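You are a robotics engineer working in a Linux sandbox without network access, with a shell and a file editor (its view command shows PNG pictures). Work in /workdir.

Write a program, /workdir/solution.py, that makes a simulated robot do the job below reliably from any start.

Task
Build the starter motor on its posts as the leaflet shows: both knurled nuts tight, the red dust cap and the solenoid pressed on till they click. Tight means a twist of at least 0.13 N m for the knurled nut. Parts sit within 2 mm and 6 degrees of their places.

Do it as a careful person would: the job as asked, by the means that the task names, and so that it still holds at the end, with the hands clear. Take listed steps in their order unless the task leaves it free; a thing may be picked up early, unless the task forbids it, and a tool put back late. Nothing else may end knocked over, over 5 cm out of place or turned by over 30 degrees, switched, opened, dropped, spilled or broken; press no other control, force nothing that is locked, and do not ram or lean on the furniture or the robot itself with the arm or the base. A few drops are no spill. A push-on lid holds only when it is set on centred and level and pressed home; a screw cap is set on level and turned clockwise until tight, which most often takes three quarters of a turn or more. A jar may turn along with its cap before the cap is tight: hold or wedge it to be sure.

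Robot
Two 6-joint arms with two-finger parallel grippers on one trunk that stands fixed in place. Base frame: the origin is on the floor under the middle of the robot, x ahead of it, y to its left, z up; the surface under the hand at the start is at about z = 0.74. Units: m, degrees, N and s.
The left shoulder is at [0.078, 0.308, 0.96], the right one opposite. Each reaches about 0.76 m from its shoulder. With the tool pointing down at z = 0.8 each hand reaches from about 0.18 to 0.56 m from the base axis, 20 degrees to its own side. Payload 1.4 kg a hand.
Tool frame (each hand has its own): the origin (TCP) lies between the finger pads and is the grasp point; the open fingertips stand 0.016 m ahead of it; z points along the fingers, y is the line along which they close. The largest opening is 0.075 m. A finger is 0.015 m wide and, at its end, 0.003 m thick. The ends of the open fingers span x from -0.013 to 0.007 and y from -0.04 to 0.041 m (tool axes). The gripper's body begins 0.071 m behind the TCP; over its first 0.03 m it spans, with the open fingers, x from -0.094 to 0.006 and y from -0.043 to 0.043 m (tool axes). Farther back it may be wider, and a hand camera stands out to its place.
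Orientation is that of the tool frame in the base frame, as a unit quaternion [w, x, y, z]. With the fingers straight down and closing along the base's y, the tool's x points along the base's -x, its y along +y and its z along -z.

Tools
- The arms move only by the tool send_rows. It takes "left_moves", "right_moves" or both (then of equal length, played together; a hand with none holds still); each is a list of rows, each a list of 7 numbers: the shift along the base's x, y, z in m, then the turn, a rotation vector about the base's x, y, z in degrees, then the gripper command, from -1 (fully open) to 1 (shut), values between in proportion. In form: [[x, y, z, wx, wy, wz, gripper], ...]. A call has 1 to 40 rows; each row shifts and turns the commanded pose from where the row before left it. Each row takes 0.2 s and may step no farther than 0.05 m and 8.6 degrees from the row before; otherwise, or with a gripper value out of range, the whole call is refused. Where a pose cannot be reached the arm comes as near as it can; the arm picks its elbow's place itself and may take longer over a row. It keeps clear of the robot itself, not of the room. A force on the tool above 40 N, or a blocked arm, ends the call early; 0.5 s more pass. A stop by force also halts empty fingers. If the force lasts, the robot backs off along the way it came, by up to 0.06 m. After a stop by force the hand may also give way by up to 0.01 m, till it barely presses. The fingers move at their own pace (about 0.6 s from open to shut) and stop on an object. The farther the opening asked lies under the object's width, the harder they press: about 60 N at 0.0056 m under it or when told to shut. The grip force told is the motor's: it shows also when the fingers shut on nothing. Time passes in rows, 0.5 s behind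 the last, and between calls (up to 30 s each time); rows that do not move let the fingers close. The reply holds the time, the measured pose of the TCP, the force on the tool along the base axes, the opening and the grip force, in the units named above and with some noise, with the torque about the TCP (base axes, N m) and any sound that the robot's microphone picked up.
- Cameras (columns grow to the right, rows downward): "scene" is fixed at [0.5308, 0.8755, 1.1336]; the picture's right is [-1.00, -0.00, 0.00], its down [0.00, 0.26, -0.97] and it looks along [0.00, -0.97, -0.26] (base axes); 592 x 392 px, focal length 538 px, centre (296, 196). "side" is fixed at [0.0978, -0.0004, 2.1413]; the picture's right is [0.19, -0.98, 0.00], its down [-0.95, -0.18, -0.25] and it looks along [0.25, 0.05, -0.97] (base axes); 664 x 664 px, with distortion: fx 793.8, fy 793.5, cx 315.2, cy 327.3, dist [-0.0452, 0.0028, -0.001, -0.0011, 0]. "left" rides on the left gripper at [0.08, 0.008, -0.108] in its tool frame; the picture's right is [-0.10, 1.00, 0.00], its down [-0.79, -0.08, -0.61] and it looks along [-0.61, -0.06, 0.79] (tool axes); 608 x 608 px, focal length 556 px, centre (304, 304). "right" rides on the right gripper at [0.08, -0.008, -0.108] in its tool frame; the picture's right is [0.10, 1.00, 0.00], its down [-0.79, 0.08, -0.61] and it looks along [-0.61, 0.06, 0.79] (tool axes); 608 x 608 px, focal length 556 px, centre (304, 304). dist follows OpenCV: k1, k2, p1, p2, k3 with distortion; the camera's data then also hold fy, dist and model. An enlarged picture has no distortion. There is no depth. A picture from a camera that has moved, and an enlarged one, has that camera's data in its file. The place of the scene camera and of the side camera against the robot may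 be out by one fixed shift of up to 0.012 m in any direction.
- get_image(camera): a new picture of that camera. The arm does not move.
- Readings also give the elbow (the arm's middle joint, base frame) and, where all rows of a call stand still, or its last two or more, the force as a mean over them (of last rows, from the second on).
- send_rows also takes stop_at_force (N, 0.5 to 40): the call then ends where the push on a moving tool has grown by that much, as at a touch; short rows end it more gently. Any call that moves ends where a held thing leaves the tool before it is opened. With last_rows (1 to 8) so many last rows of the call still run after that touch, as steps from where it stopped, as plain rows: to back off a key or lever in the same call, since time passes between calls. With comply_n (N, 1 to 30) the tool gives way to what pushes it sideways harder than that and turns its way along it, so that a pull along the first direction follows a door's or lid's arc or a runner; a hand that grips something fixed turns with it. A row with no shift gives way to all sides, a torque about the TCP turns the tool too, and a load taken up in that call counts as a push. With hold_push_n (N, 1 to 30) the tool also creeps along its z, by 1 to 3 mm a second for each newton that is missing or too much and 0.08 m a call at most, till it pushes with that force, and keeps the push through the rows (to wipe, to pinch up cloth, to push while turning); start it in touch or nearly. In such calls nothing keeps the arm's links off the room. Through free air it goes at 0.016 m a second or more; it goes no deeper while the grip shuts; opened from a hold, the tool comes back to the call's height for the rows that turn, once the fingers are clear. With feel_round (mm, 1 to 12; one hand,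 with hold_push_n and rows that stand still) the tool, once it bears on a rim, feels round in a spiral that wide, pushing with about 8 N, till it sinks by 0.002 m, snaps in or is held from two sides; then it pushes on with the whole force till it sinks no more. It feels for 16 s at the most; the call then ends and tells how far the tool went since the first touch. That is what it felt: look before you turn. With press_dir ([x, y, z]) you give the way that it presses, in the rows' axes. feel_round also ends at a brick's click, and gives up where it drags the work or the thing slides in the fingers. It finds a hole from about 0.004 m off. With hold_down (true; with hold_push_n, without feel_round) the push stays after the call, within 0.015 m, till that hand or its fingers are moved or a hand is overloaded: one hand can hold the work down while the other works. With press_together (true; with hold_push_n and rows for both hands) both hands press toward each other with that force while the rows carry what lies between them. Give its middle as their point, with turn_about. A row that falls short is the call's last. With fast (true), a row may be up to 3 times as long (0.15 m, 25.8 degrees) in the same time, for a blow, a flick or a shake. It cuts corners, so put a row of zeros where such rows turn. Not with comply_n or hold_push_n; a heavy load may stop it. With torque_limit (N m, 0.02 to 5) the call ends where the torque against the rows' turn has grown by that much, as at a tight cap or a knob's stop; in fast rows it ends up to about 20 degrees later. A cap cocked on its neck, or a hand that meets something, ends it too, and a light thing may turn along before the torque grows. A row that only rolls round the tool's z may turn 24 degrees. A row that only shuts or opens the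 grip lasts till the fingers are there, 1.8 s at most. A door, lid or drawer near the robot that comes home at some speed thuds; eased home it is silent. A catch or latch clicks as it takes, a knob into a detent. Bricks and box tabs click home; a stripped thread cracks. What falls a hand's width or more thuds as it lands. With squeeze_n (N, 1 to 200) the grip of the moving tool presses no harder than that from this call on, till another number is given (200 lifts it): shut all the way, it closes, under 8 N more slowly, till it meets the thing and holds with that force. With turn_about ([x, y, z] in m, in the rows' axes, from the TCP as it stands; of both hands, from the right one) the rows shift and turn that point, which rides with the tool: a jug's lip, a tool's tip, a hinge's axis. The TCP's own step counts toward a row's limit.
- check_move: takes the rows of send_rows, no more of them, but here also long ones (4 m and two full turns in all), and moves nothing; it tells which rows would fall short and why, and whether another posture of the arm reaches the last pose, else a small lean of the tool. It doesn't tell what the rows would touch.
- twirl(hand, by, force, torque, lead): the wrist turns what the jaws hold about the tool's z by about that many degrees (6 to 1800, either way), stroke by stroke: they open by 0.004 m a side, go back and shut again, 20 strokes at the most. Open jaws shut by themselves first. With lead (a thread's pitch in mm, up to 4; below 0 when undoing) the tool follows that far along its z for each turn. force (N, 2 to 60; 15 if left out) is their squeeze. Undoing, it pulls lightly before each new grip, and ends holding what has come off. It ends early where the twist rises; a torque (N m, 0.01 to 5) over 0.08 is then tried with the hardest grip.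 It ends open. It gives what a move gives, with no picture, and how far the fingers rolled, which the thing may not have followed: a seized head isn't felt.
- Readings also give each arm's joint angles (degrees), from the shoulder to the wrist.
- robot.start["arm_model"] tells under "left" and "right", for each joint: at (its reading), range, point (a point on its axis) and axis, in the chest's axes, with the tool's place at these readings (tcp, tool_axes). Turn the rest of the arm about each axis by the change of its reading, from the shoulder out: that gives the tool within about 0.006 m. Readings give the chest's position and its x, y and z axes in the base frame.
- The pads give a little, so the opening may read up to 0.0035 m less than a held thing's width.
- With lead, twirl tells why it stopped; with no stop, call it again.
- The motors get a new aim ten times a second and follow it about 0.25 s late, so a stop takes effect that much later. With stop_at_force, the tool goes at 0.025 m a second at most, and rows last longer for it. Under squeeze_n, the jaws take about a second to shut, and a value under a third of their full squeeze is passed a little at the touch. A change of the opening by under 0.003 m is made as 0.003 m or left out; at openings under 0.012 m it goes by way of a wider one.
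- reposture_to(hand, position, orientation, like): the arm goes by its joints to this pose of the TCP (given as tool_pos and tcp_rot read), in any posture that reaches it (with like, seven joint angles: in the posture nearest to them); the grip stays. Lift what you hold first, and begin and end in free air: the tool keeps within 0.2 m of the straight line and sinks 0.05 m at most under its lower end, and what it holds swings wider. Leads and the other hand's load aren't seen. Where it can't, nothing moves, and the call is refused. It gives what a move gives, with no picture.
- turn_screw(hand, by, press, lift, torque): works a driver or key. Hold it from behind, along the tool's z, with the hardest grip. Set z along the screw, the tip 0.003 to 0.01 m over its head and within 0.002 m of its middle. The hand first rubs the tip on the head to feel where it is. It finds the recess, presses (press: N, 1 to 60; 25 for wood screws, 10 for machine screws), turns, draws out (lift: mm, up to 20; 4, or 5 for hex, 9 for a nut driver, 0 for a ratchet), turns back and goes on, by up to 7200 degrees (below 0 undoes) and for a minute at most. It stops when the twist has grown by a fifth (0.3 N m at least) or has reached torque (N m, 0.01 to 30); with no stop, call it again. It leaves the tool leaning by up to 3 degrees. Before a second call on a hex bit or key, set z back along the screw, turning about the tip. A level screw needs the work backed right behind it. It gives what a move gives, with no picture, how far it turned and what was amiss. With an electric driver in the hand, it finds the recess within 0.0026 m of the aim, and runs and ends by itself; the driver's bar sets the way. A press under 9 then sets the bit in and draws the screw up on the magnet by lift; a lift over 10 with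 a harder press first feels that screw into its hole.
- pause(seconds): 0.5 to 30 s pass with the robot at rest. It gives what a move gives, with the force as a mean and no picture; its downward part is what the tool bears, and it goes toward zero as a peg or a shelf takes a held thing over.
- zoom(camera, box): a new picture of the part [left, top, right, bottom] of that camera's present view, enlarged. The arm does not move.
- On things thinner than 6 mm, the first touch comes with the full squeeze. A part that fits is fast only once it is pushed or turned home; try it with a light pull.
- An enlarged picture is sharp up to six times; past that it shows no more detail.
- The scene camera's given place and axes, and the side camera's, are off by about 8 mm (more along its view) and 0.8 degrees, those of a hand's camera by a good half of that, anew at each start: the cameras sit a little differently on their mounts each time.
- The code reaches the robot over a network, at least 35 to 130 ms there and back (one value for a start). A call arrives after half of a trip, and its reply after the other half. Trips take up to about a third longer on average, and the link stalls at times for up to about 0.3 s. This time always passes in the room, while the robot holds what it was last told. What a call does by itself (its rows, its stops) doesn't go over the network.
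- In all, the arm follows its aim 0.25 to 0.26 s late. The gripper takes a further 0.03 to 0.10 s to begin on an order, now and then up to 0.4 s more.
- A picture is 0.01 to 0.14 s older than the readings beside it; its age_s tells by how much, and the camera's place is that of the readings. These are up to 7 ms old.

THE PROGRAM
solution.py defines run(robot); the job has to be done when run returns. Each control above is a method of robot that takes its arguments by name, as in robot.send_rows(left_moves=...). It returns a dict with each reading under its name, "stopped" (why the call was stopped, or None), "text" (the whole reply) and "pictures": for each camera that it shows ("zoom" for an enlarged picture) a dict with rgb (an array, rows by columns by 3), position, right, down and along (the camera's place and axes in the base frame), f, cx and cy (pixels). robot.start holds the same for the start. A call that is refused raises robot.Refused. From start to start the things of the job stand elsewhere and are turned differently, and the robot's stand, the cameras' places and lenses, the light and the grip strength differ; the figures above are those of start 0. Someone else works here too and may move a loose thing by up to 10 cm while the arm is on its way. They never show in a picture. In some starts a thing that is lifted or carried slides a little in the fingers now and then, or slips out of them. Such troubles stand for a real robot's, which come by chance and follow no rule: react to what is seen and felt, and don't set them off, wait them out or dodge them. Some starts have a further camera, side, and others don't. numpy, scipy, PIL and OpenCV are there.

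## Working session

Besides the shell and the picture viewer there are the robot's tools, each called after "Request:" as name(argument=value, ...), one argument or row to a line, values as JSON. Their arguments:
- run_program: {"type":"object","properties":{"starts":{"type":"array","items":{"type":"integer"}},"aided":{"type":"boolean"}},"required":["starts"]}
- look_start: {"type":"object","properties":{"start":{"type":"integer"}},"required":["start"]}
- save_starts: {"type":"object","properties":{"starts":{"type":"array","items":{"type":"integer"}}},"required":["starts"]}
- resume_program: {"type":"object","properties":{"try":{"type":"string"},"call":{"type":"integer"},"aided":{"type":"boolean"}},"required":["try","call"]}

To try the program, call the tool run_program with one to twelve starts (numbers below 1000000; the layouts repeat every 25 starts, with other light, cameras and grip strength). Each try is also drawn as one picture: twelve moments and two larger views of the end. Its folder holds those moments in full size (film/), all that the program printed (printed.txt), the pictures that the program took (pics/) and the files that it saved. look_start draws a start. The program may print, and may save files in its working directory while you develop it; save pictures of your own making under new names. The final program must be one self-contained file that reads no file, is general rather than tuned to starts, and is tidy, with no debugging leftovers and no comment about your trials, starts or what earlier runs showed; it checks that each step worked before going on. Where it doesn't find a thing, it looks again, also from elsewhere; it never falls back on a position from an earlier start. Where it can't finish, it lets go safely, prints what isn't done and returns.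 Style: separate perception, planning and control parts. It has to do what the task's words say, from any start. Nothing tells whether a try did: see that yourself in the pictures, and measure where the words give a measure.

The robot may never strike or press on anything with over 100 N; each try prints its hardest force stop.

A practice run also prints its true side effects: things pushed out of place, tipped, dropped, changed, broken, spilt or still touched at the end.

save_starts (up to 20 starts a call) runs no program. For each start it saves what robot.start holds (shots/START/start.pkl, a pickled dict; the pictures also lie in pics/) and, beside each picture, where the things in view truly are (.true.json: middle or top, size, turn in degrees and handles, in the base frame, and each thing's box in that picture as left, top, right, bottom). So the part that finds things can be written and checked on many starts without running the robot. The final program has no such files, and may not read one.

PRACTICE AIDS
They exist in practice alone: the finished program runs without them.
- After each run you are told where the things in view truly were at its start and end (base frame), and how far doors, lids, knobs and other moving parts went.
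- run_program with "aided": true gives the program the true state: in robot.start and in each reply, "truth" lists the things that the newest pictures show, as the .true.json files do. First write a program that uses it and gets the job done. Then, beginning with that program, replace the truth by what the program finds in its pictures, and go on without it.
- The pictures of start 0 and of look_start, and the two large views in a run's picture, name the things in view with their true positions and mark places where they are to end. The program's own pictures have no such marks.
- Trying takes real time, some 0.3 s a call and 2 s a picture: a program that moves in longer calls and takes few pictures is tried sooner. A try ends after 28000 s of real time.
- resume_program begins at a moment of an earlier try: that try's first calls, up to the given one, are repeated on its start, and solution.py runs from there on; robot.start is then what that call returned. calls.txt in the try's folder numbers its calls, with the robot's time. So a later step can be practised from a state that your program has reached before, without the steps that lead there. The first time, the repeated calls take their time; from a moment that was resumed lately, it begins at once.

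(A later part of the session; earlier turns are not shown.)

View /workdir/runs/041_start47/film.png

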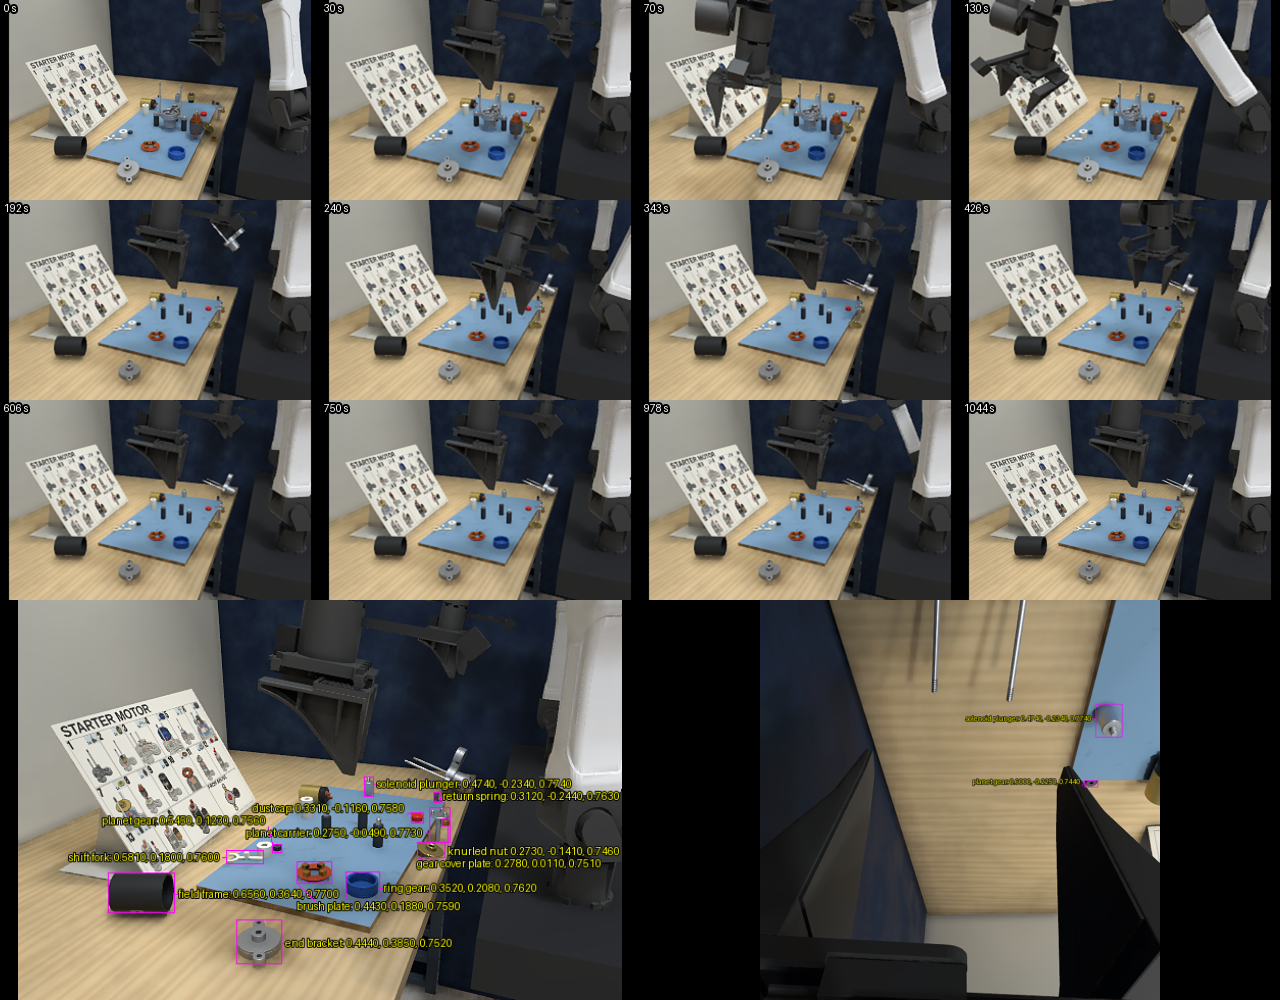

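```bash
cd /workdir && cat src/o_insertion.py
```

```text
from n_handling import *


class Insertion(Placing):
    """Takes a held part down onto its seat, watched by both hands' cameras. Heights are in mm above the board."""

    def __init__(self, job, transfer):
        super().__init__(job, transfer)
        self.step = self.site.step
        self.gate = self.step.gates[0]
        self.last = self.step.seat[2] + self.give.lift / MM
        self.watchers, self.steady, self.base_turns = [self.hand], False, [0]

    @property
    def seat(self):
        """The seat, right under the middle of the tight spot that is next."""
        drift = self.world.drift(self.step, self.gate.height + self.gate.lead)
        return shifted(self.world.bench @ seat_pose(self.step), drift * self.gate.on_base)

    def tool_at(self, height):
        return raised(self.tool_for(self.seat), EZ * (height - self.step.seat[2]) * MM)

    def offset(self, lead=0):
        """Where a point on the part's axis is: its miss across, and the height of the foot."""
        point = apply(inv(self.seat) @ self.tool @ self.load.T, EZ * lead * MM) / MM
        return point + EZ * (self.step.seat[2] - lead)

    @property
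    def height(self):
        return self.offset()[2]

    def point(self, height):
        return self.seat[:3, 3] + EZ * (height - self.step.seat[2]) * MM

    def look(self, height):
        """Measures the part against the motor."""
        views, load = self.sight.motor_views(self.watchers, self.point(height)), self.load
        fit = self.sight.measure_load(self.hand, views, self.steady)
        if self.step.base:
            self.sight.measure_built(self.world.built_part(self.step.base), views, self.base_turns)
        note("load", views, [(load.kind.shape, fit.seen_at), (self.world.motor_shape(), [self.world.bench] * 2)], fit=fit,
             anchors=np.array([v.anchor_score for v in views]), moved=motion_between(self.tool @ load.T, fit.T, fit.T[:3, 3]))
        if not any(view.anchored for view in views):
            raise Stuck("the motor can't be made out")
        if fit.score > 0.4:
            load.T, load.score, self.steady = inv(self.tool) @ fit.T, fit.score, True
        elif fit.count > 20:
            raise Stuck(f"the {load.kind.name} can't be made out in the hand")

    def check_way(self):
        """Makes sure that the hand still has room on the way down, with the part lying in it as it does."""
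        tools = np.array([self.tool_at(height) for height in np.linspace(self.gate.height + 3, self.last, 5)])
        width = self.load.width
        if self.site.others.clearance(tools, width, width, enough=MM).min() < -1.2 * MM or solve_joints(self.hand, tools)[1].min() < 1.5:
            raise Stuck(f"the {self.load.kind.name} has shifted in the hand")

    def align(self, above, aside):
        """Brings the part to a height over the next tight spot, so placed that the shoulder alone will swing it in."""
        height, lead, play, _ = self.gate
        rig, hand, dropped = self.rig, self.hand, self.last > height + 1
        if self.height > above + 10:
            rig.go_straight(hand, self.tool_at(above + 5), 0.008, rest=2, free=True)
        across = max((0.45 if dropped else 0.55) * play, 0.35)
        tolerances = across, across, min(above - height - 1, 1.6), 2.0, 2.0, 1.5 if self.step.kind.period else 10
        for attempt in range(4 if dropped else 3):
            self.look(height + lead)
            self.check_way()
            sink = jacobian(hand, rig.joints(hand), self.point(height + lead))[:3, 1]
            goal = raised(self.tool_at(above), (sink / sink[2] * [1, 1, 0] * (above - height) * (not dropped) + aside) * MM)
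            point = apply(self.load.T, EZ * lead * MM)
            note("miss", miss=rig.miss(hand, goal, point, tolerances) * in_metres(tolerances), foot=self.offset(lead))
            if rig.is_within(hand, goal, point, np.multiply(tolerances, 1.25 + 0.15 * attempt)):
                break
            rig.settle(hand, goal, point, tolerances, 7 if dropped else 5)

    def swing_down(self, depth, strain=0.7):
        """Lowers the part with the shoulder alone, until it is at a depth or bears on something."""
        rig, arm = self.rig, self.arm
        for _ in range(5):
            sink = jacobian(self.hand, rig.joints(self.hand), self.point(self.height))[2, 1]
            if self.height < depth + 1 or (arm.way[1] > 0 and arm.strain[1] > strain):
                break
            rig.step_joints(self.hand, SHOULDER_JOINT * min(self.height - depth, 6) * MM / -sink, rest=1)
            note("swing", foot=self.offset(), strain=arm.strain)
        return self.height < depth + 1.4

    def wiggle(self, push, radius):
        """Bears down lightly and circles about the seat's axis."""
        self.arm.push, centre = push, self.tool_at(self.height)
        circle = [raised(centre, heading(a) * radius * MM * min(a / 270, 1, (900 - a) / 180)) for a in range(45, 901, 45)]
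        self.rig.follow(self.hand, circle, rest=1)
        self.arm.push = 0.0
        note("wiggle", foot=self.offset(), strain=self.arm.strain)

    def enter(self, gate, depth):
        """Takes the part through a tight spot, feeling round for it where it does not go in at once."""
        self.gate = gate
        above = max(np.clip(self.height, gate.height + 2, gate.height + 3), self.last)
        for attempt, aside in enumerate((0 * EX, 0 * EX, EY, -EY, -EX, EX)):
            self.align(above, aside * gate.play)
            if self.last > gate.height + 1 or self.goes_in(depth, attempt):
                return
            self.rig.go_straight(self.hand, self.tool_at(above + 1), 0.004, rest=1)
            self.steady = False
        raise Stuck(f"the {self.load.kind.name} does not go in")

    def goes_in(self, depth, attempt):
        if not self.swing_down(depth):
            self.wiggle(min(1.5 + attempt, 4), min(2 + 0.7 * attempt, 4))
        return self.height < depth + 1.4

    def lower(self):
        """Lets the part down where it is guided."""
        if self.last >= self.step.gates[-1].height - 2.5:
            return
        enough = self.last + (2.5 if self.give.lift else 1.0)
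        if self.height > enough + 3:
            self.rig.go_straight(self.hand, self.tool_at(self.last), 0.005, rest=1)
            note("down", foot=self.offset(), strain=self.arm.strain)
        for push in (1.5, 3):
            if self.height > enough and not self.swing_down(enough - 1.5):
                self.wiggle(push, 1.5)
        if self.height > max(self.last, self.step.seat[2] + self.step.slide) + 3.5:
            raise Stuck(f"the {self.load.kind.name} does not go down")

    def approach(self):
        hand, kind, first = self.hand, self.step.kind, self.gate.height
        hover, lowest = self.tool_at(first + 12), self.tool_at(self.last)
        sweep = np.array([raised(hover, self.give.carry), hover, lowest, raised(lowest, self.give.way)])
        self.mover.go_to(hand, sweep[0])
        self.mover.make_room(hand, sweep[:2])
        self.arm.exit = [tool[:3, 3] for tool in sweep[1::-1]]
        self.rig.go_straight(hand, hover, 0.012, rest=2, free=True)
        points = [heading(a) * kind.shape.girth + EZ * z for a in range(0, 360, 45) for z in (0.003, kind.height / 2)]
        self.watchers = self.mover.watch(hand, self.point(first + 3) + np.array(points), self.tool_at(first + 3), sweep)

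    def descend(self):
        gates = self.step.gates
        for gate, floor in zip(gates, [gate.height + 2 for gate in gates[1:]] + [self.last]):
            if self.height > gate.height - 1 and self.last < gate.height + 4:
                self.enter(gate, max(gate.height - 3.5, floor, self.last))
        self.lower()

    def run(self):
        """Returns views of the seat after the hand has left it."""
        self.approach()
        self.descend()
        self.release(self.give.opening, self.give.way)
        return self.sight.motor_views(self.watchers, self.point(self.step.seat[2] + self.step.kind.height / MM))


class PlanetInsertion(Insertion):
    """A planet is let go once it is seen to have caught its pin, since the ring's rim stops the fingers there."""

    def __init__(self, job, transfer):
        super().__init__(job, transfer)
        self.rim, self.pin = self.step.gates
        self.last = self.pin.height - 2

    def look(self, height):
        super().look(height)
        fingertips = apply(inv(self.load.T), gripper_points(np.array([self.arm.width]))[0])[:, 2].min() / MM
        self.last = max(self.rim.height - fingertips, self.pin.height - 2.5)

    def check_way(self):
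        if self.last > self.pin.height - 0.7:
            raise Stuck("the planet gear lies too deep in the hand")
        super().check_way()

    def has_caught(self):
        self.steady = False
        self.look(self.pin.height)
        x, y, height = self.offset()
        tilt = angle_between((self.tool @ self.load.T)[:3, 2], EZ)
        note("caught?", foot=self.offset(), tilt=tilt, last=self.last)
        return self.steady and self.load.score > 0.5 and height < self.pin.height - 0.45 and math.hypot(x, y) < 1.0 and tilt < 8

    def turn_carrier(self):
        """Cranks the carrier round to its place by the pin that the planet has caught. Tells whether it still has it."""
        carrier = self.world.built_part(CARRIER)
        for _ in range(5 * (self.world.count_built(PLANET) < 2)):
            error = yaw_of(carrier.T[:3, 0])
            if abs(error) < 3:
                break
            by = np.clip(-error, -15, 15)
            arm = self.seat[:3, 3] - self.world.bench[:3, 3]
            goal = raised(self.tool_at(self.last + 0.3), turn(EZ, by + 1.5 * np.sign(by)) @ arm - arm)
            self.rig.settle(self.hand, goal, self.load.T[:3, 3], (0.5, 0.5, 0.7, 3, 3, 10))
            self.base_turns = np.linspace(0, 1.2 * by, 5)
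            caught, self.base_turns = self.has_caught(), [0]
            note("crank", before=error, after=yaw_of(carrier.T[:3, 0]))
            if not caught:
                return False
        return True

    def descend(self):
        for attempt in range(16):
            self.gate = self.rim if self.height > self.rim.height - 0.5 else self.pin
            above = self.gate.height + 2.5
            if self.height < above - 1.3:
                self.rig.go_straight(self.hand, raised(self.tool, EZ * (above - self.height) * MM), 0.004, rest=1)
            self.align(above, heading(137 * attempt) * 0.35 * (attempt > 3))
            self.swing_down(self.pin.height + 2 if self.gate is self.rim else self.last - 1, strain=0.45)
            if self.height < self.pin.height + 0.2 and self.has_caught() and self.turn_carrier():
                return
        raise Stuck("the planet gear does not catch its pin")


class PressFit(Insertion):
    """A part that is pressed on till it clicks."""

    def goes_in(self, depth, attempt):
        if not self.swing_down(depth):
            self.wiggle(2 + attempt / 2, 2)
        return self.height < max(self.gate.height - 1.5, depth + 1.4)

    def lower(self):
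        rig, hand, arm, seat = self.rig, self.hand, self.arm, self.step.seat[2]
        rig.heard = ""
        if self.height > seat + 10:
            rig.go_straight(hand, self.tool_at(seat + 6), 0.005, rest=1)
            note("down", foot=self.offset(), strain=arm.strain)
        self.swing_down(seat)
        if self.height > seat + 5:
            self.wiggle(3, 1.5)
        for push in range(3, 37, 3):
            before = self.offset()
            if "snap" in rig.heard:
                break
            if push == 18:
                rig.play({hand: [arm.aim]}, squeeze_n=max(self.load.kind.squeeze, 40))
            arm.push = push
            rig.play({hand: [arm.aim]}, pace=0.2, rest=1)
            note("press", push=push, foot=self.offset(), strain=arm.strain, F=rig.reply[hand + "_wrist_force"], heard=rig.heard)
            if np.linalg.norm(self.offset() - before) > 9 or math.hypot(*self.offset()[:2]) > 4 + 0.15 * push:
                break
        arm.push = 0.0
        rig.play({hand: [arm.aim]}, pace=0.3, rest=1)
        if "snap" not in rig.heard:
            self.look(seat + 5)
            if self.height > seat + 0.7:
                raise Stuck(f"the {self.load.kind.name} has not clicked")


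class NutInsertion(Insertion):
    """A nut is set on the end of its stud, where the thread begins."""

    THREAD = 164.5

    def goes_in(self, depth, attempt):
        if not self.swing_down(self.THREAD):
            self.wiggle(min(1.5 + attempt, 4), min(1.5 + 0.7 * attempt, 4))
        return self.height < self.THREAD + 2

    def lower(self):
        pass


INSERTIONS = {PLANET: PlanetInsertion, CAP: PressFit, SOLENOID: PressFit, NUT: NutInsertion}


class Tightening(Skill):
    """Turns a nut down its stud, in strokes about the stud's axis. Heights are in mm above the nut's seat."""

    PITCH, CLEAR, TIGHT = 1.0, 0.15, 0.18

    def __init__(self, job, step, nut):
        self.seat, self.nut = job.world.seat(step), nut
        self.axis = np.r_[self.seat[:2, 3], job.world.board_top]
        plan = best_stroke(job.world, self.axis, nut)
        if plan is None:
            raise Stuck("there is no way to turn the nut")
        hand, self.stroke, self.entry = plan
        super().__init__(job, hand)
        self.watchers, self.height, self.at = [hand], 0.0, self.entry

    def tools(self, rows, lift=0.0):
        return raised(self.stroke[rows], np.multiply.outer(self.height + lift, EZ * MM))

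    def look(self):
        views = self.sight.motor_views(self.watchers, apply(self.world.bench, self.nut.middle), without=self.nut)
        fit = self.sight.measure_nut(self.nut, views)
        note("nut", views, [(NUT.shape, fit.seen_at)], fit=fit, moved=motion_between(self.seat, fit.T, self.seat[:3, 3]), anchors=np.array([v.anchor_score for v in views]))
        if fit.score > 0.5 and any(view.anchored for view in views):
            self.height = (fit.T[2, 3] - self.seat[2, 3]) / MM
            self.nut.T = inv(self.world.bench) @ shifted(self.seat, EZ * self.height * MM)

    def swing(self, to, lift=0.0, **options):
        """Turns the hand to a pose of the stroke, rising on the way by lift."""
        if to != self.at:
            rows = [*range(self.at, to, 4 if to > self.at else -4)[1:], to]
            self.rig.follow(self.hand, self.tools(rows, lift * (np.array(rows) != to)), pace=3.0, fast=True, rest=1, **options)
            self.at = to

    def take_hold(self, squeeze):
        self.swing(0, lift=3, free=True)
        self.rig.settle(self.hand, self.tools(0), EZ * 12 * MM, (2.2, 2.2, 1.3, 3, 3, 5), 4)
        self.rig.shut(self.hand, squeeze)
        if abs(self.arm.width - 16.6 * MM) > 2 * MM:
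            raise Stuck("the grip has missed the nut")

    def turn(self, rows):
        """Turns the nut on by some poses of the stroke. Tells the twist there, beyond that of a nut that runs free."""
        to = min(self.at + rows, len(self.stroke) - 1)
        self.height -= (to - self.at) * STROKE_STEP / 360 * self.PITCH
        self.swing(to)
        twist = self.rig.reply[self.hand + "_torque"][2]
        note("turn", at=to, h=round(self.height, 2), w=self.arm.width, T=twist, s6=round(self.arm.strain[5], 2), heard=self.rig.heard)
        return twist - np.median(self.arm.free_twists or [0.04])

    def let_go(self, look):
        self.rig.let_go(self.hand, NUT_OPENING)
        if look:
            self.swing(0, lift=3, free=True)
            self.look()

    def approach(self):
        above = raised(self.stroke[self.entry], EZ * NUT_HEADROOM)
        sweep = np.r_[self.stroke[::6], self.stroke[-1:], above[None]]
        self.mover.make_room(self.hand, sweep)
        self.mover.go_to(self.hand, above, NUT_OPENING)
        points = self.seat[:3, 3] + np.array([heading(a) * 10 + EZ * z for a in range(0, 360, 45) for z in (2, 11)]) * MM
        self.watchers = self.mover.watch(self.hand, points, self.stroke[0], sweep)
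        self.look()
        self.rig.settle(self.hand, above, EZ * 12 * MM, (2.5, 2.5, 5, 3, 3, 5), 3)
        self.arm.exit = [above[:3, 3]]
        self.rig.go_straight(self.hand, self.tools(self.entry), 0.012, rest=2, free=True)

    def run_down(self):
        """Spins the nut in whole strokes with a light grip, until it is just clear of its seat."""
        seen = self.height
        for stroke in range(48):
            rows = int((self.height - self.CLEAR) / self.PITCH * 360 / STROKE_STEP)
            if rows < 12:
                return
            self.take_hold(10 + 5 * (stroke // 16))
            self.turn(rows)
            self.arm.free_twists.append(self.rig.reply[self.hand + "_torque"][2])
            look = stroke % 4 == 3 or rows <= self.at
            self.let_go(look)
            if stroke % 12 == 11:
                if self.height > seen - 0.5:
                    break
                seen = self.height
        raise Stuck("the nut does not run down its stud")

    def pull_tight(self):
        """Turns the nut in short steps until the twist has risen, and then on until the jaws have slipped round it."""
        for stroke in range(8):
            self.take_hold(32 + 7 * (stroke // 3))
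            twists = []
            while self.at < len(self.stroke) - 1 and max(twists[:-3], default=0) < self.TIGHT:
                twists.append(self.turn(3))
            self.let_go(look=True)
            if max(twists[:-2], default=0) >= self.TIGHT and self.height < 0.8:
                return
        raise Stuck("the nut does not get tight")

    def run(self, tight):
        self.approach()
        self.run_down()
        if tight:
            self.pull_tight()
        self.swing(self.entry, lift=3, free=True)
        self.rig.go_straight(self.hand, raised(self.stroke[self.entry], EZ * NUT_HEADROOM), 0.012)
        self.arm.exit = []
```

```bash
cd /workdir && cat src/j_arms.py src/m_mover.py; ls runs/041_start47/n | sed -n 1,60p | tr '\n' ' '
```

```text
from f_calibration import *
from i_routes import *

FRICTION = np.array([0.16, 0.48, 0.36, 0.25, 0.28, 0.22])
STIFFNESS = np.radians([75, 70, 75, 10.5, 10.5, 10.5])
STEP_SCATTER = np.array([0.16, 0.10, 0.11, 0.10, 0.09, 0.08])
BLOCKING_STRAIN = np.array([1.3, 1.8, 2.0, 4.0, 3.5, 3.0])
JOINT_SETS = np.array(list(itertools.product((False, True), repeat=6))[1:])
SHOULDER_JOINT = np.eye(6)[1]


class Stuck(Exception):
    """Something that was tried did not work out."""


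class Lost(Stuck):
    """A part has left the hand or the place where it was."""

    def __init__(self, kind, where, how):
        super().__init__(f"the {kind.name} {how}")
        self.kind, self.where = kind, where


def grip_value(opening):
    return float(np.clip(1 - 2 * opening / FULL_OPENING, -1, 1))


class Arm:
    """One arm: what it was told, what it reads, and what it holds.

    Each joint trails its aim by a bias and by its friction, on the side given by way. The orders sent lie beyond
    the aims by what the joints give under a force: the load's weight, less any push. lash tells on which side of its
    play the first joint lies. fix takes the calibrated tool pose to the true one as last seen near here. exit lists
    the points through which the tool gets back into free air."""

    def __init__(self, hand, reply):
        self.hand, self.grip, self.load = hand, -1.0, None
        self.q = joint_reading(reply, hand)
        self.aim, self.told, self.way = self.q.copy(), self.q.copy(), np.zeros(6)
        self.bias, self.friction = np.zeros(6), FRICTION.copy()
        self.lash, self.fix, self.push, self.astray, self.exit = 0.0, np.eye(4), 0.0, False, []
        self.free_twists = []
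        self.read(reply)

    def read(self, reply, passing=()):
        q = joint_reading(reply, self.hand)
        first = [self.q[0], *(p[0] for p in passing if abs(p[0] - q[0]) > 0.8), q[0]]
        for change in np.diff(first):
            self.lash = float(np.clip(self.lash + change * (abs(change) > 0.04) / USUAL_PLAY, -1, 1))
        self.q, self.width = q, reply[self.hand + "_width"]

    def hold(self, load):
        self.load, self.push, self.bias = load, 0.0, self.bias * (self.weight < 0.3)

    @property
    def weight(self):
        return self.load.kind.grams * 9.81e-3 if self.load else 0.0

    @property
    def posture(self):
        return Posture(self.hand, self.q, self.lash)

    @property
    def strain(self):
        """By how many degrees each joint is held back from its aim, beyond what is usual."""
        return self.aim - self.q - self.bias - self.way * self.friction

    @property
    def blocked(self):
        return bool((np.abs(self.strain) > BLOCKING_STRAIN).any())

    def learn_trail(self, before):
        """Learns from how the joints have come to rest after a move through free air."""
        surprise = np.clip(self.strain, -0.8, 0.8) * (np.abs(self.q - before) > 0.15)
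        self.bias = np.clip(self.bias + 0.3 * surprise, -1.5, 1.5)
        self.friction = np.clip(self.friction + 0.17 * surprise * self.way, 0.5 * FRICTION, 2.2 * FRICTION)

    def give(self, q, force):
        """By how many degrees the joints give way to a force on the middle of what the hand holds."""
        point = apply(arm_chain(self.hand, q)[0], self.load.middle if self.load else EZ * 0.012)
        return np.degrees(force @ jacobian(self.hand, q, point)[:3]) / STIFFNESS

    def order_for(self, aim):
        return aim + self.give(aim, EZ * (self.weight - self.push))

    def slack_aim(self):
        """An aim that urges the joints on less, so that a jolt leaves the arm where it is."""
        way, self.way = self.way, np.zeros(6)
        return self.aim - way * 0.7 * FRICTION

    def aims_along(self, joints):
        """Aims that take the joints through some angles. Joints that needn't move keep their aims."""
        aim, anchor, aims = self.aim.copy(), self.q.copy(), []
        for q in joints:
            moved = np.abs(q - anchor) > 0.1
            self.way[moved], anchor[moved] = np.sign(q - anchor)[moved], q[moved]
            aim[moved] = (q + self.bias + self.way * self.friction)[moved]
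            aims.append(aim.copy())
        return aims

    def aim_after(self, step):
        """The aim for a small step of some joints. A joint that goes on the same way is always urged further."""
        way = np.sign(step)
        change = self.q + step + self.bias + way * self.friction - self.aim
        change = way * np.maximum(way * change, np.maximum(0.6 * np.abs(step), 0.12))
        self.way = np.where(step != 0, way, self.way)
        return self.aim + change


class Rig:
    """Moves the arms, in true coordinates."""

    def __init__(self, robot, calibration):
        self.robot, self.calibration, self.reply = robot, calibration, robot.start
        self.arms, self.heard = {hand: Arm(hand, robot.start) for hand in HANDS}, ""

    def tool(self, hand):
        arm = self.arms[hand]
        return arm.fix @ self.calibration.tool(arm.posture)

    def joints(self, hand):
        return self.arms[hand].q + self.calibration.offsets(hand, self.arms[hand].q)

    def readings_at(self, hand, joints, lash=0.0):
        return np.array([q - self.calibration.offsets(hand, q, lash) for q in joints])

    def bodies(self, hand):
        """A hand as shapes, with what it holds."""
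        arm, tool = self.arms[hand], self.tool(hand)
        held = [(arm.load.kind.shape, tool @ arm.load.T)] if arm.load else []
        return gripper_bodies(tool, arm.width) + held

    def take_reply(self, reply, aims=None):
        self.reply = reply
        for hand, arm in self.arms.items():
            arm.read(reply, (aims or {}).get(hand, ()))

    def rebase(self, hand):
        arm = self.arms[hand]
        arm.told, arm.way, arm.push, arm.astray = arm.q.copy(), np.zeros(6), 0.0, True
        arm.aim = arm.q - arm.give(arm.q, EZ * arm.weight)

    def resync(self, hand):
        """Gives an arm in free air its order anew, whole, after a move that fell short left that order in doubt."""
        arm = self.arms[hand]
        arm.aim, arm.way = arm.q.copy(), np.zeros(6)
        order = arm.order_for(arm.aim)
        tool = arm_chain(hand, order, AS_READ)[0]
        try:
            self.take_reply(self.robot.reposture_to(hand=hand, position=tool[:3, 3].tolist(), like=np.insert(order, 2, 0).tolist(),
                                                    orientation=np.roll(Rotation.from_matrix(tool[:3, :3]).as_quat(), 1).tolist()))
            arm.told, arm.bias, arm.astray = order, np.zeros(6), False
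        except self.robot.Refused:
            arm.aim = arm.told - arm.give(arm.q, EZ * arm.weight)

    def play(self, aims, pace=1.0, rest=0, free=False, grip=None, **options):
        """Takes the arms through their lists of aims together.

        rest is the number of still rows after the move, and grip their grip; free says that nothing is touched."""
        before = {hand: self.arms[hand].q for hand in aims}
        rows = {}
        for hand, corners in aims.items():
            arm = self.arms[hand]
            tools, orders = [arm_chain(hand, arm.told)[0]], [arm.order_for(aim) for aim in corners]
            for a, b in zip([arm.told, *orders], orders):
                tools += joint_steps(hand, a, b, 0.048 * pace, 8.4 * pace)[1]
            tools = inv(ARM_STANDS[hand]) @ np.array(tools)
            rows[hand] = [[*(b[:3, 3] - a[:3, 3]).tolist(), *np.degrees(rotvec(b[:3, :3] @ a[:3, :3].T)).tolist(), arm.grip]
                          for a, b in zip(tools, tools[1:])]
            arm.aim, arm.told = corners[-1], orders[-1]
        count = max(map(len, rows.values())) + rest
        for hand in rows:
            self.arms[hand].grip = self.arms[hand].grip if grip is None else grip
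            rows[hand] += [[0.0] * 6 + [self.arms[hand].grip]] * (count - len(rows[hand]))
        for first in range(0, count, 40):
            try:
                reply = self.robot.send_rows(**{hand + "_moves": rows[hand][first:first + 40] for hand in rows}, **options)
            except self.robot.Refused as refusal:
                reply = {**self.reply, "stopped": str(refusal), "heard": ""}
            trouble = reply["stopped"] or ("out of reach" in reply["text"] and "a pose was out of reach")
            self.heard += reply.get("heard") or ""
            self.take_reply(reply, aims if trouble or first + 40 >= count else None)
            for hand, arm in self.arms.items():
                lost = arm.load if arm.load and arm.width < max(0.35 * arm.load.width, arm.load.width - 9 * MM) else None
                if lost or (hand in aims and arm.load and "left the tool" in str(trouble)):
                    lost, arm.load = arm.load, None
                    self.rebase(hand)
                    raise Lost(lost.kind, apply(self.tool(hand), lost.middle), "has left the hand")
            if trouble:
                for hand in aims:
                    self.rebase(hand)
                note("stopped", text=[line for line in reply["text"].split("\n") if "stopped" in line or "out of reach" in line])
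                raise Stuck("a move was cut short")
        for hand in aims if free else ():
            if not self.arms[hand].blocked:
                self.arms[hand].learn_trail(before[hand])

    def travel(self, paths, pace=1.0):
        """Follows paths of true joint angles through free air."""
        for hand in paths:
            self.arms[hand].fix, self.arms[hand].exit = np.eye(4), []
            if self.arms[hand].astray:
                self.resync(hand)
        self.play({hand: self.arms[hand].aims_along(self.readings_at(hand, path)) for hand, path in paths.items()}, pace, rest=2, free=True)

    def motor_angles(self, hand, tools):
        """The readings at which the tool is at some true poses."""
        arm = self.arms[hand]
        joints = solve_joints(hand, inv(arm.fix) @ np.array(tools))[0]
        lash = np.clip(arm.lash + (joints[-1, 0] - self.joints(hand)[0]) / USUAL_PLAY, -1, 1)
        return np.clip(self.readings_at(hand, joints, lash), JOINT_LOW - 1, JOINT_HIGH + 1)

    def follow(self, hand, tools, **options):
        self.play({hand: self.arms[hand].aims_along(self.motor_angles(hand, tools))}, **options)

    def go_straight(self, hand, goal, stride=0.02, **options):
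        """Moves the tool along a line, by a stride a row."""
        start = self.tool(hand)
        distance, angle = gap(start, goal)
        shares = np.linspace(0, 1, int(max(distance / stride, angle / 6)) + 2)[1:]
        self.follow(hand, [blend(start, goal, s) for s in shares], **options)

    def step_joints(self, hand, step, **options):
        self.play({hand: [self.arms[hand].aim_after(step)]}, **options)

    def miss(self, hand, goal, point, tolerances):
        """How far a point of the tool is from where a goal pose has it, and the tool's turn, in tolerances."""
        tool = self.tool(hand)
        return motion_between(tool, goal, apply(tool, point)) / in_metres(tolerances)

    def is_within(self, hand, goal, point, tolerances):
        x, y, z, *turns = self.miss(hand, goal, point, tolerances)
        return max(math.hypot(x, y), abs(z), np.linalg.norm(turns)) < 1

    def settle(self, hand, goal, point, tolerances, tries=5):
        """Brings the tool to a pose within tolerances (mm and degrees, base axes), moving as few joints as it can."""
        for _ in range(tries):
            if self.is_within(hand, goal, point, tolerances):
                return True
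            arm = self.arms[hand]
            rates = jacobian(hand, self.joints(hand), apply(self.calibration.tool(arm.posture), point))
            step = surest_step(rates / in_metres(tolerances)[:, None], self.miss(hand, goal, point, tolerances), arm.way)
            self.step_joints(hand, step, rest=1 + int(np.abs(step).max() > 0.6), free=True)
            if arm.blocked:
                note("blocked", strain=arm.strain)
                raise Stuck("the hand has met something")
        return self.is_within(hand, goal, point, tolerances)

    def set_opening(self, hand, opening):
        self.arms[hand].grip = grip_value(opening)
        self.play({hand: [self.arms[hand].aim]})

    def let_go(self, hand, opening):
        arm = self.arms[hand]
        arm.hold(None)
        arm.grip = grip_value(opening)
        self.play({hand: [arm.slack_aim()]}, rest=1)

    def shut(self, hand, squeeze):
        self.play({hand: [self.arms[hand].slack_aim()]}, rest=1, grip=1.0, squeeze_n=squeeze)


def in_metres(tolerances):
    return np.r_[np.array(tolerances[:3]) * MM, np.radians(tolerances[3:])]


def surest_step(rates, miss, way):
    """The step of the joints that is likeliest to end near the goal, given how each joint that moves will scatter."""
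    options = []
    for joints in JOINT_SETS:
        used, step = rates[:, joints], np.zeros(6)
        step[joints] = np.linalg.solve(used.T @ used + 0.3 * np.eye(joints.sum()), used.T @ miss)
        scatter = rates * joints * (STEP_SCATTER + 0.04 * (step * way <= 0) + 0.04 * np.abs(step))
        spread, left = scatter @ scatter.T + 0.25 * np.eye(6), miss - rates @ step
        if np.abs(step[joints]).min() > 0.06 or joints.all():
            options.append((left @ np.linalg.solve(spread, left) + np.linalg.slogdet(spread)[1], step))
    return min(options, key=lambda option: option[0])[1]
from l_survey import *


class Mover:
    """Takes the arms through free air."""

    def __init__(self, rig, calibration, world):
        self.rig, self.calibration, self.world = rig, calibration, world

    def traveller(self, hand, opening=None, sweep=()):
        """sweep lists poses that the other hand is going to take."""
        arm, rival = self.rig.arms[hand], other(hand)
        balls = [arm_balls(rival, q) for q in [self.rig.joints(rival), *(solve_joints(rival, sweep)[0] if len(sweep) else ())]]
        return Traveller(self.world, hand, arm.width if opening is None else opening, arm.load and arm.load.body,
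                         tuple(map(np.concatenate, zip(*balls))))

    def set_opening(self, hand, opening):
        """Opens or shuts an empty hand, after lifting it to where there is room for that."""
        rig = self.rig
        if abs(rig.arms[hand].width - opening) > 2 * MM:
            traveller, here = self.traveller(hand), rig.joints(hand)
            widths = sorted((rig.arms[hand].width, opening))
            for joints in [here] + [traveller.lifted(here, up) for up in (0.03, 0.06, 0.1, 0.15)]:
                if traveller.obstacles.clearance(arm_chain(hand, joints)[0][None], *widths)[0] > 7 * MM:
                    break
            if joints is not here:
                self.go(hand, joints)
            rig.set_opening(hand, opening)

    def rise(self, hand):
        """Lifts a hand well above the table, and parks it."""
        traveller, here = self.traveller(hand), self.rig.joints(hand)
        up = self.world.board_top + 0.16 - self.rig.tool(hand)[2, 3]
        if up > 0.02:
            above = traveller.lifted(here, up)
            if traveller.room(arm_chain(hand, above)[0][None])[0] > 12 * MM:
                self.go(hand, above)
        self.park(hand)

    def park(self, hand):
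        """Takes a hand out to its side, as far as the table reaches."""
        tool = pose(leaning_tool(10 * SIDE[hand], 10), (0.3, 0.42 * SIDE[hand], 1.04))
        tool = shifted(tool, EY * SIDE[hand] * min(wall_gap(self.world, tool[None])[0] - 0.035, 0))
        if gap(self.rig.tool(hand), tool)[0] > 0.03:
            self.go(hand, solve_joints(hand, tool)[0][0], make_room=False)

    def go(self, hand, joints, opening=None, make_room=True):
        """Takes an arm to some joint angles, parking the other if that is in the way."""
        if opening is not None:
            self.set_opening(hand, opening)
        traveller = self.traveller(hand)
        crowded = make_room and traveller.arm_gap(joints) < ARM_MARGIN + 30 * MM
        path = None if crowded else traveller.path(self.rig.joints(hand), joints)
        if path is None and make_room:
            self.park(other(hand))
            path = self.traveller(hand).path(self.rig.joints(hand), joints)
        if path is None:
            raise Stuck("there is no clear way")
        self.rig.travel({hand: path[0]}, path[1] * (0.6 if self.rig.arms[hand].load else 1))

    def go_to(self, hand, tool, opening=None):
        joints, margin = solve_joints(hand, tool)
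        if margin[0] < -3:
            raise Stuck("a pose is out of reach")
        self.go(hand, np.clip(joints[0], JOINT_LOW + 3, JOINT_HIGH - 3), opening)

    def make_room(self, hand, sweep):
        """Parks the other arm if it is near any of some poses that a hand is going to take."""
        traveller = self.traveller(hand)
        if min(map(traveller.arm_gap, solve_joints(hand, sweep)[0])) < ARM_MARGIN + 10 * MM:
            self.park(other(hand))

    def look_from(self, hand, points, distances, preference, occluders=(), sweep=()):
        """Takes a hand's camera to where it sees some points. Tells whether there is such a place."""
        choices = looking_tools(self.calibration.mount(hand), distances)
        joints = best_viewpoint(self.traveller(hand, FULL_OPENING, sweep), choices, points, occluders, preference,
                                self.rig.joints(hand))
        if joints is None:
            return False
        self.go(hand, joints, FULL_OPENING, make_room=False)
        return True

    def watch(self, hand, points, tool, sweep):
        """Brings the other hand's camera to where it sees some points from the side while a hand works at them."""
        own = unit(points.mean(0) - apply(tool, self.calibration.mount(hand)[:3, 3]))

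        def preference(lines):
            length = np.linalg.norm(lines, axis=1)
            return 1.5 * (lines @ own / length) ** 2 + 1.5 * np.abs(lines[:, 2] / length + 0.55) + 4 * length

        occluders = gripper_bodies(tool, self.rig.arms[hand].width) + [(CAMERA_BODY, tool)] + self.world.motor()
        try:
            if self.look_from(other(hand), points, (0.22, 0.26, 0.31, 0.37, 0.43, 0.5), preference, occluders, sweep):
                return [hand, other(hand)]
        except Stuck:
            self.back_out(other(hand))
        self.make_room(hand, sweep)
        return [hand]

    def back_out(self, hand):
        """Takes a hand back into free air after something has gone wrong."""
        rig, arm = self.rig, self.rig.arms[hand]
        arm.push, points, arm.exit = 0.0, arm.exit, []
        if not points and self.traveller(hand).room(rig.tool(hand)[None])[0] < 6 * MM:
            points = [rig.tool(hand)[:3, 3] + EZ * 0.04]
        for point in points:
            try:
                rig.go_straight(hand, pose(rig.tool(hand)[:3, :3], point), 0.008, rest=1)
            except Lost:
                raise
            except Stuck:
                continue
060.pkl 060_locate.jpg 063.pkl 063_load.jpg 065.pkl 065_load.jpg 067.pkl 067_load.jpg 075.pkl 075_after.jpg 076.pkl 076_motor.jpg 077.pkl 077_motor.jpg 078.pkl 078_after.jpg 100.pkl 100_locate.jpg 140.pkl 140_locate.jpg 205.pkl 205_locate.jpg 244.pkl 244_locate.jpg 
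```

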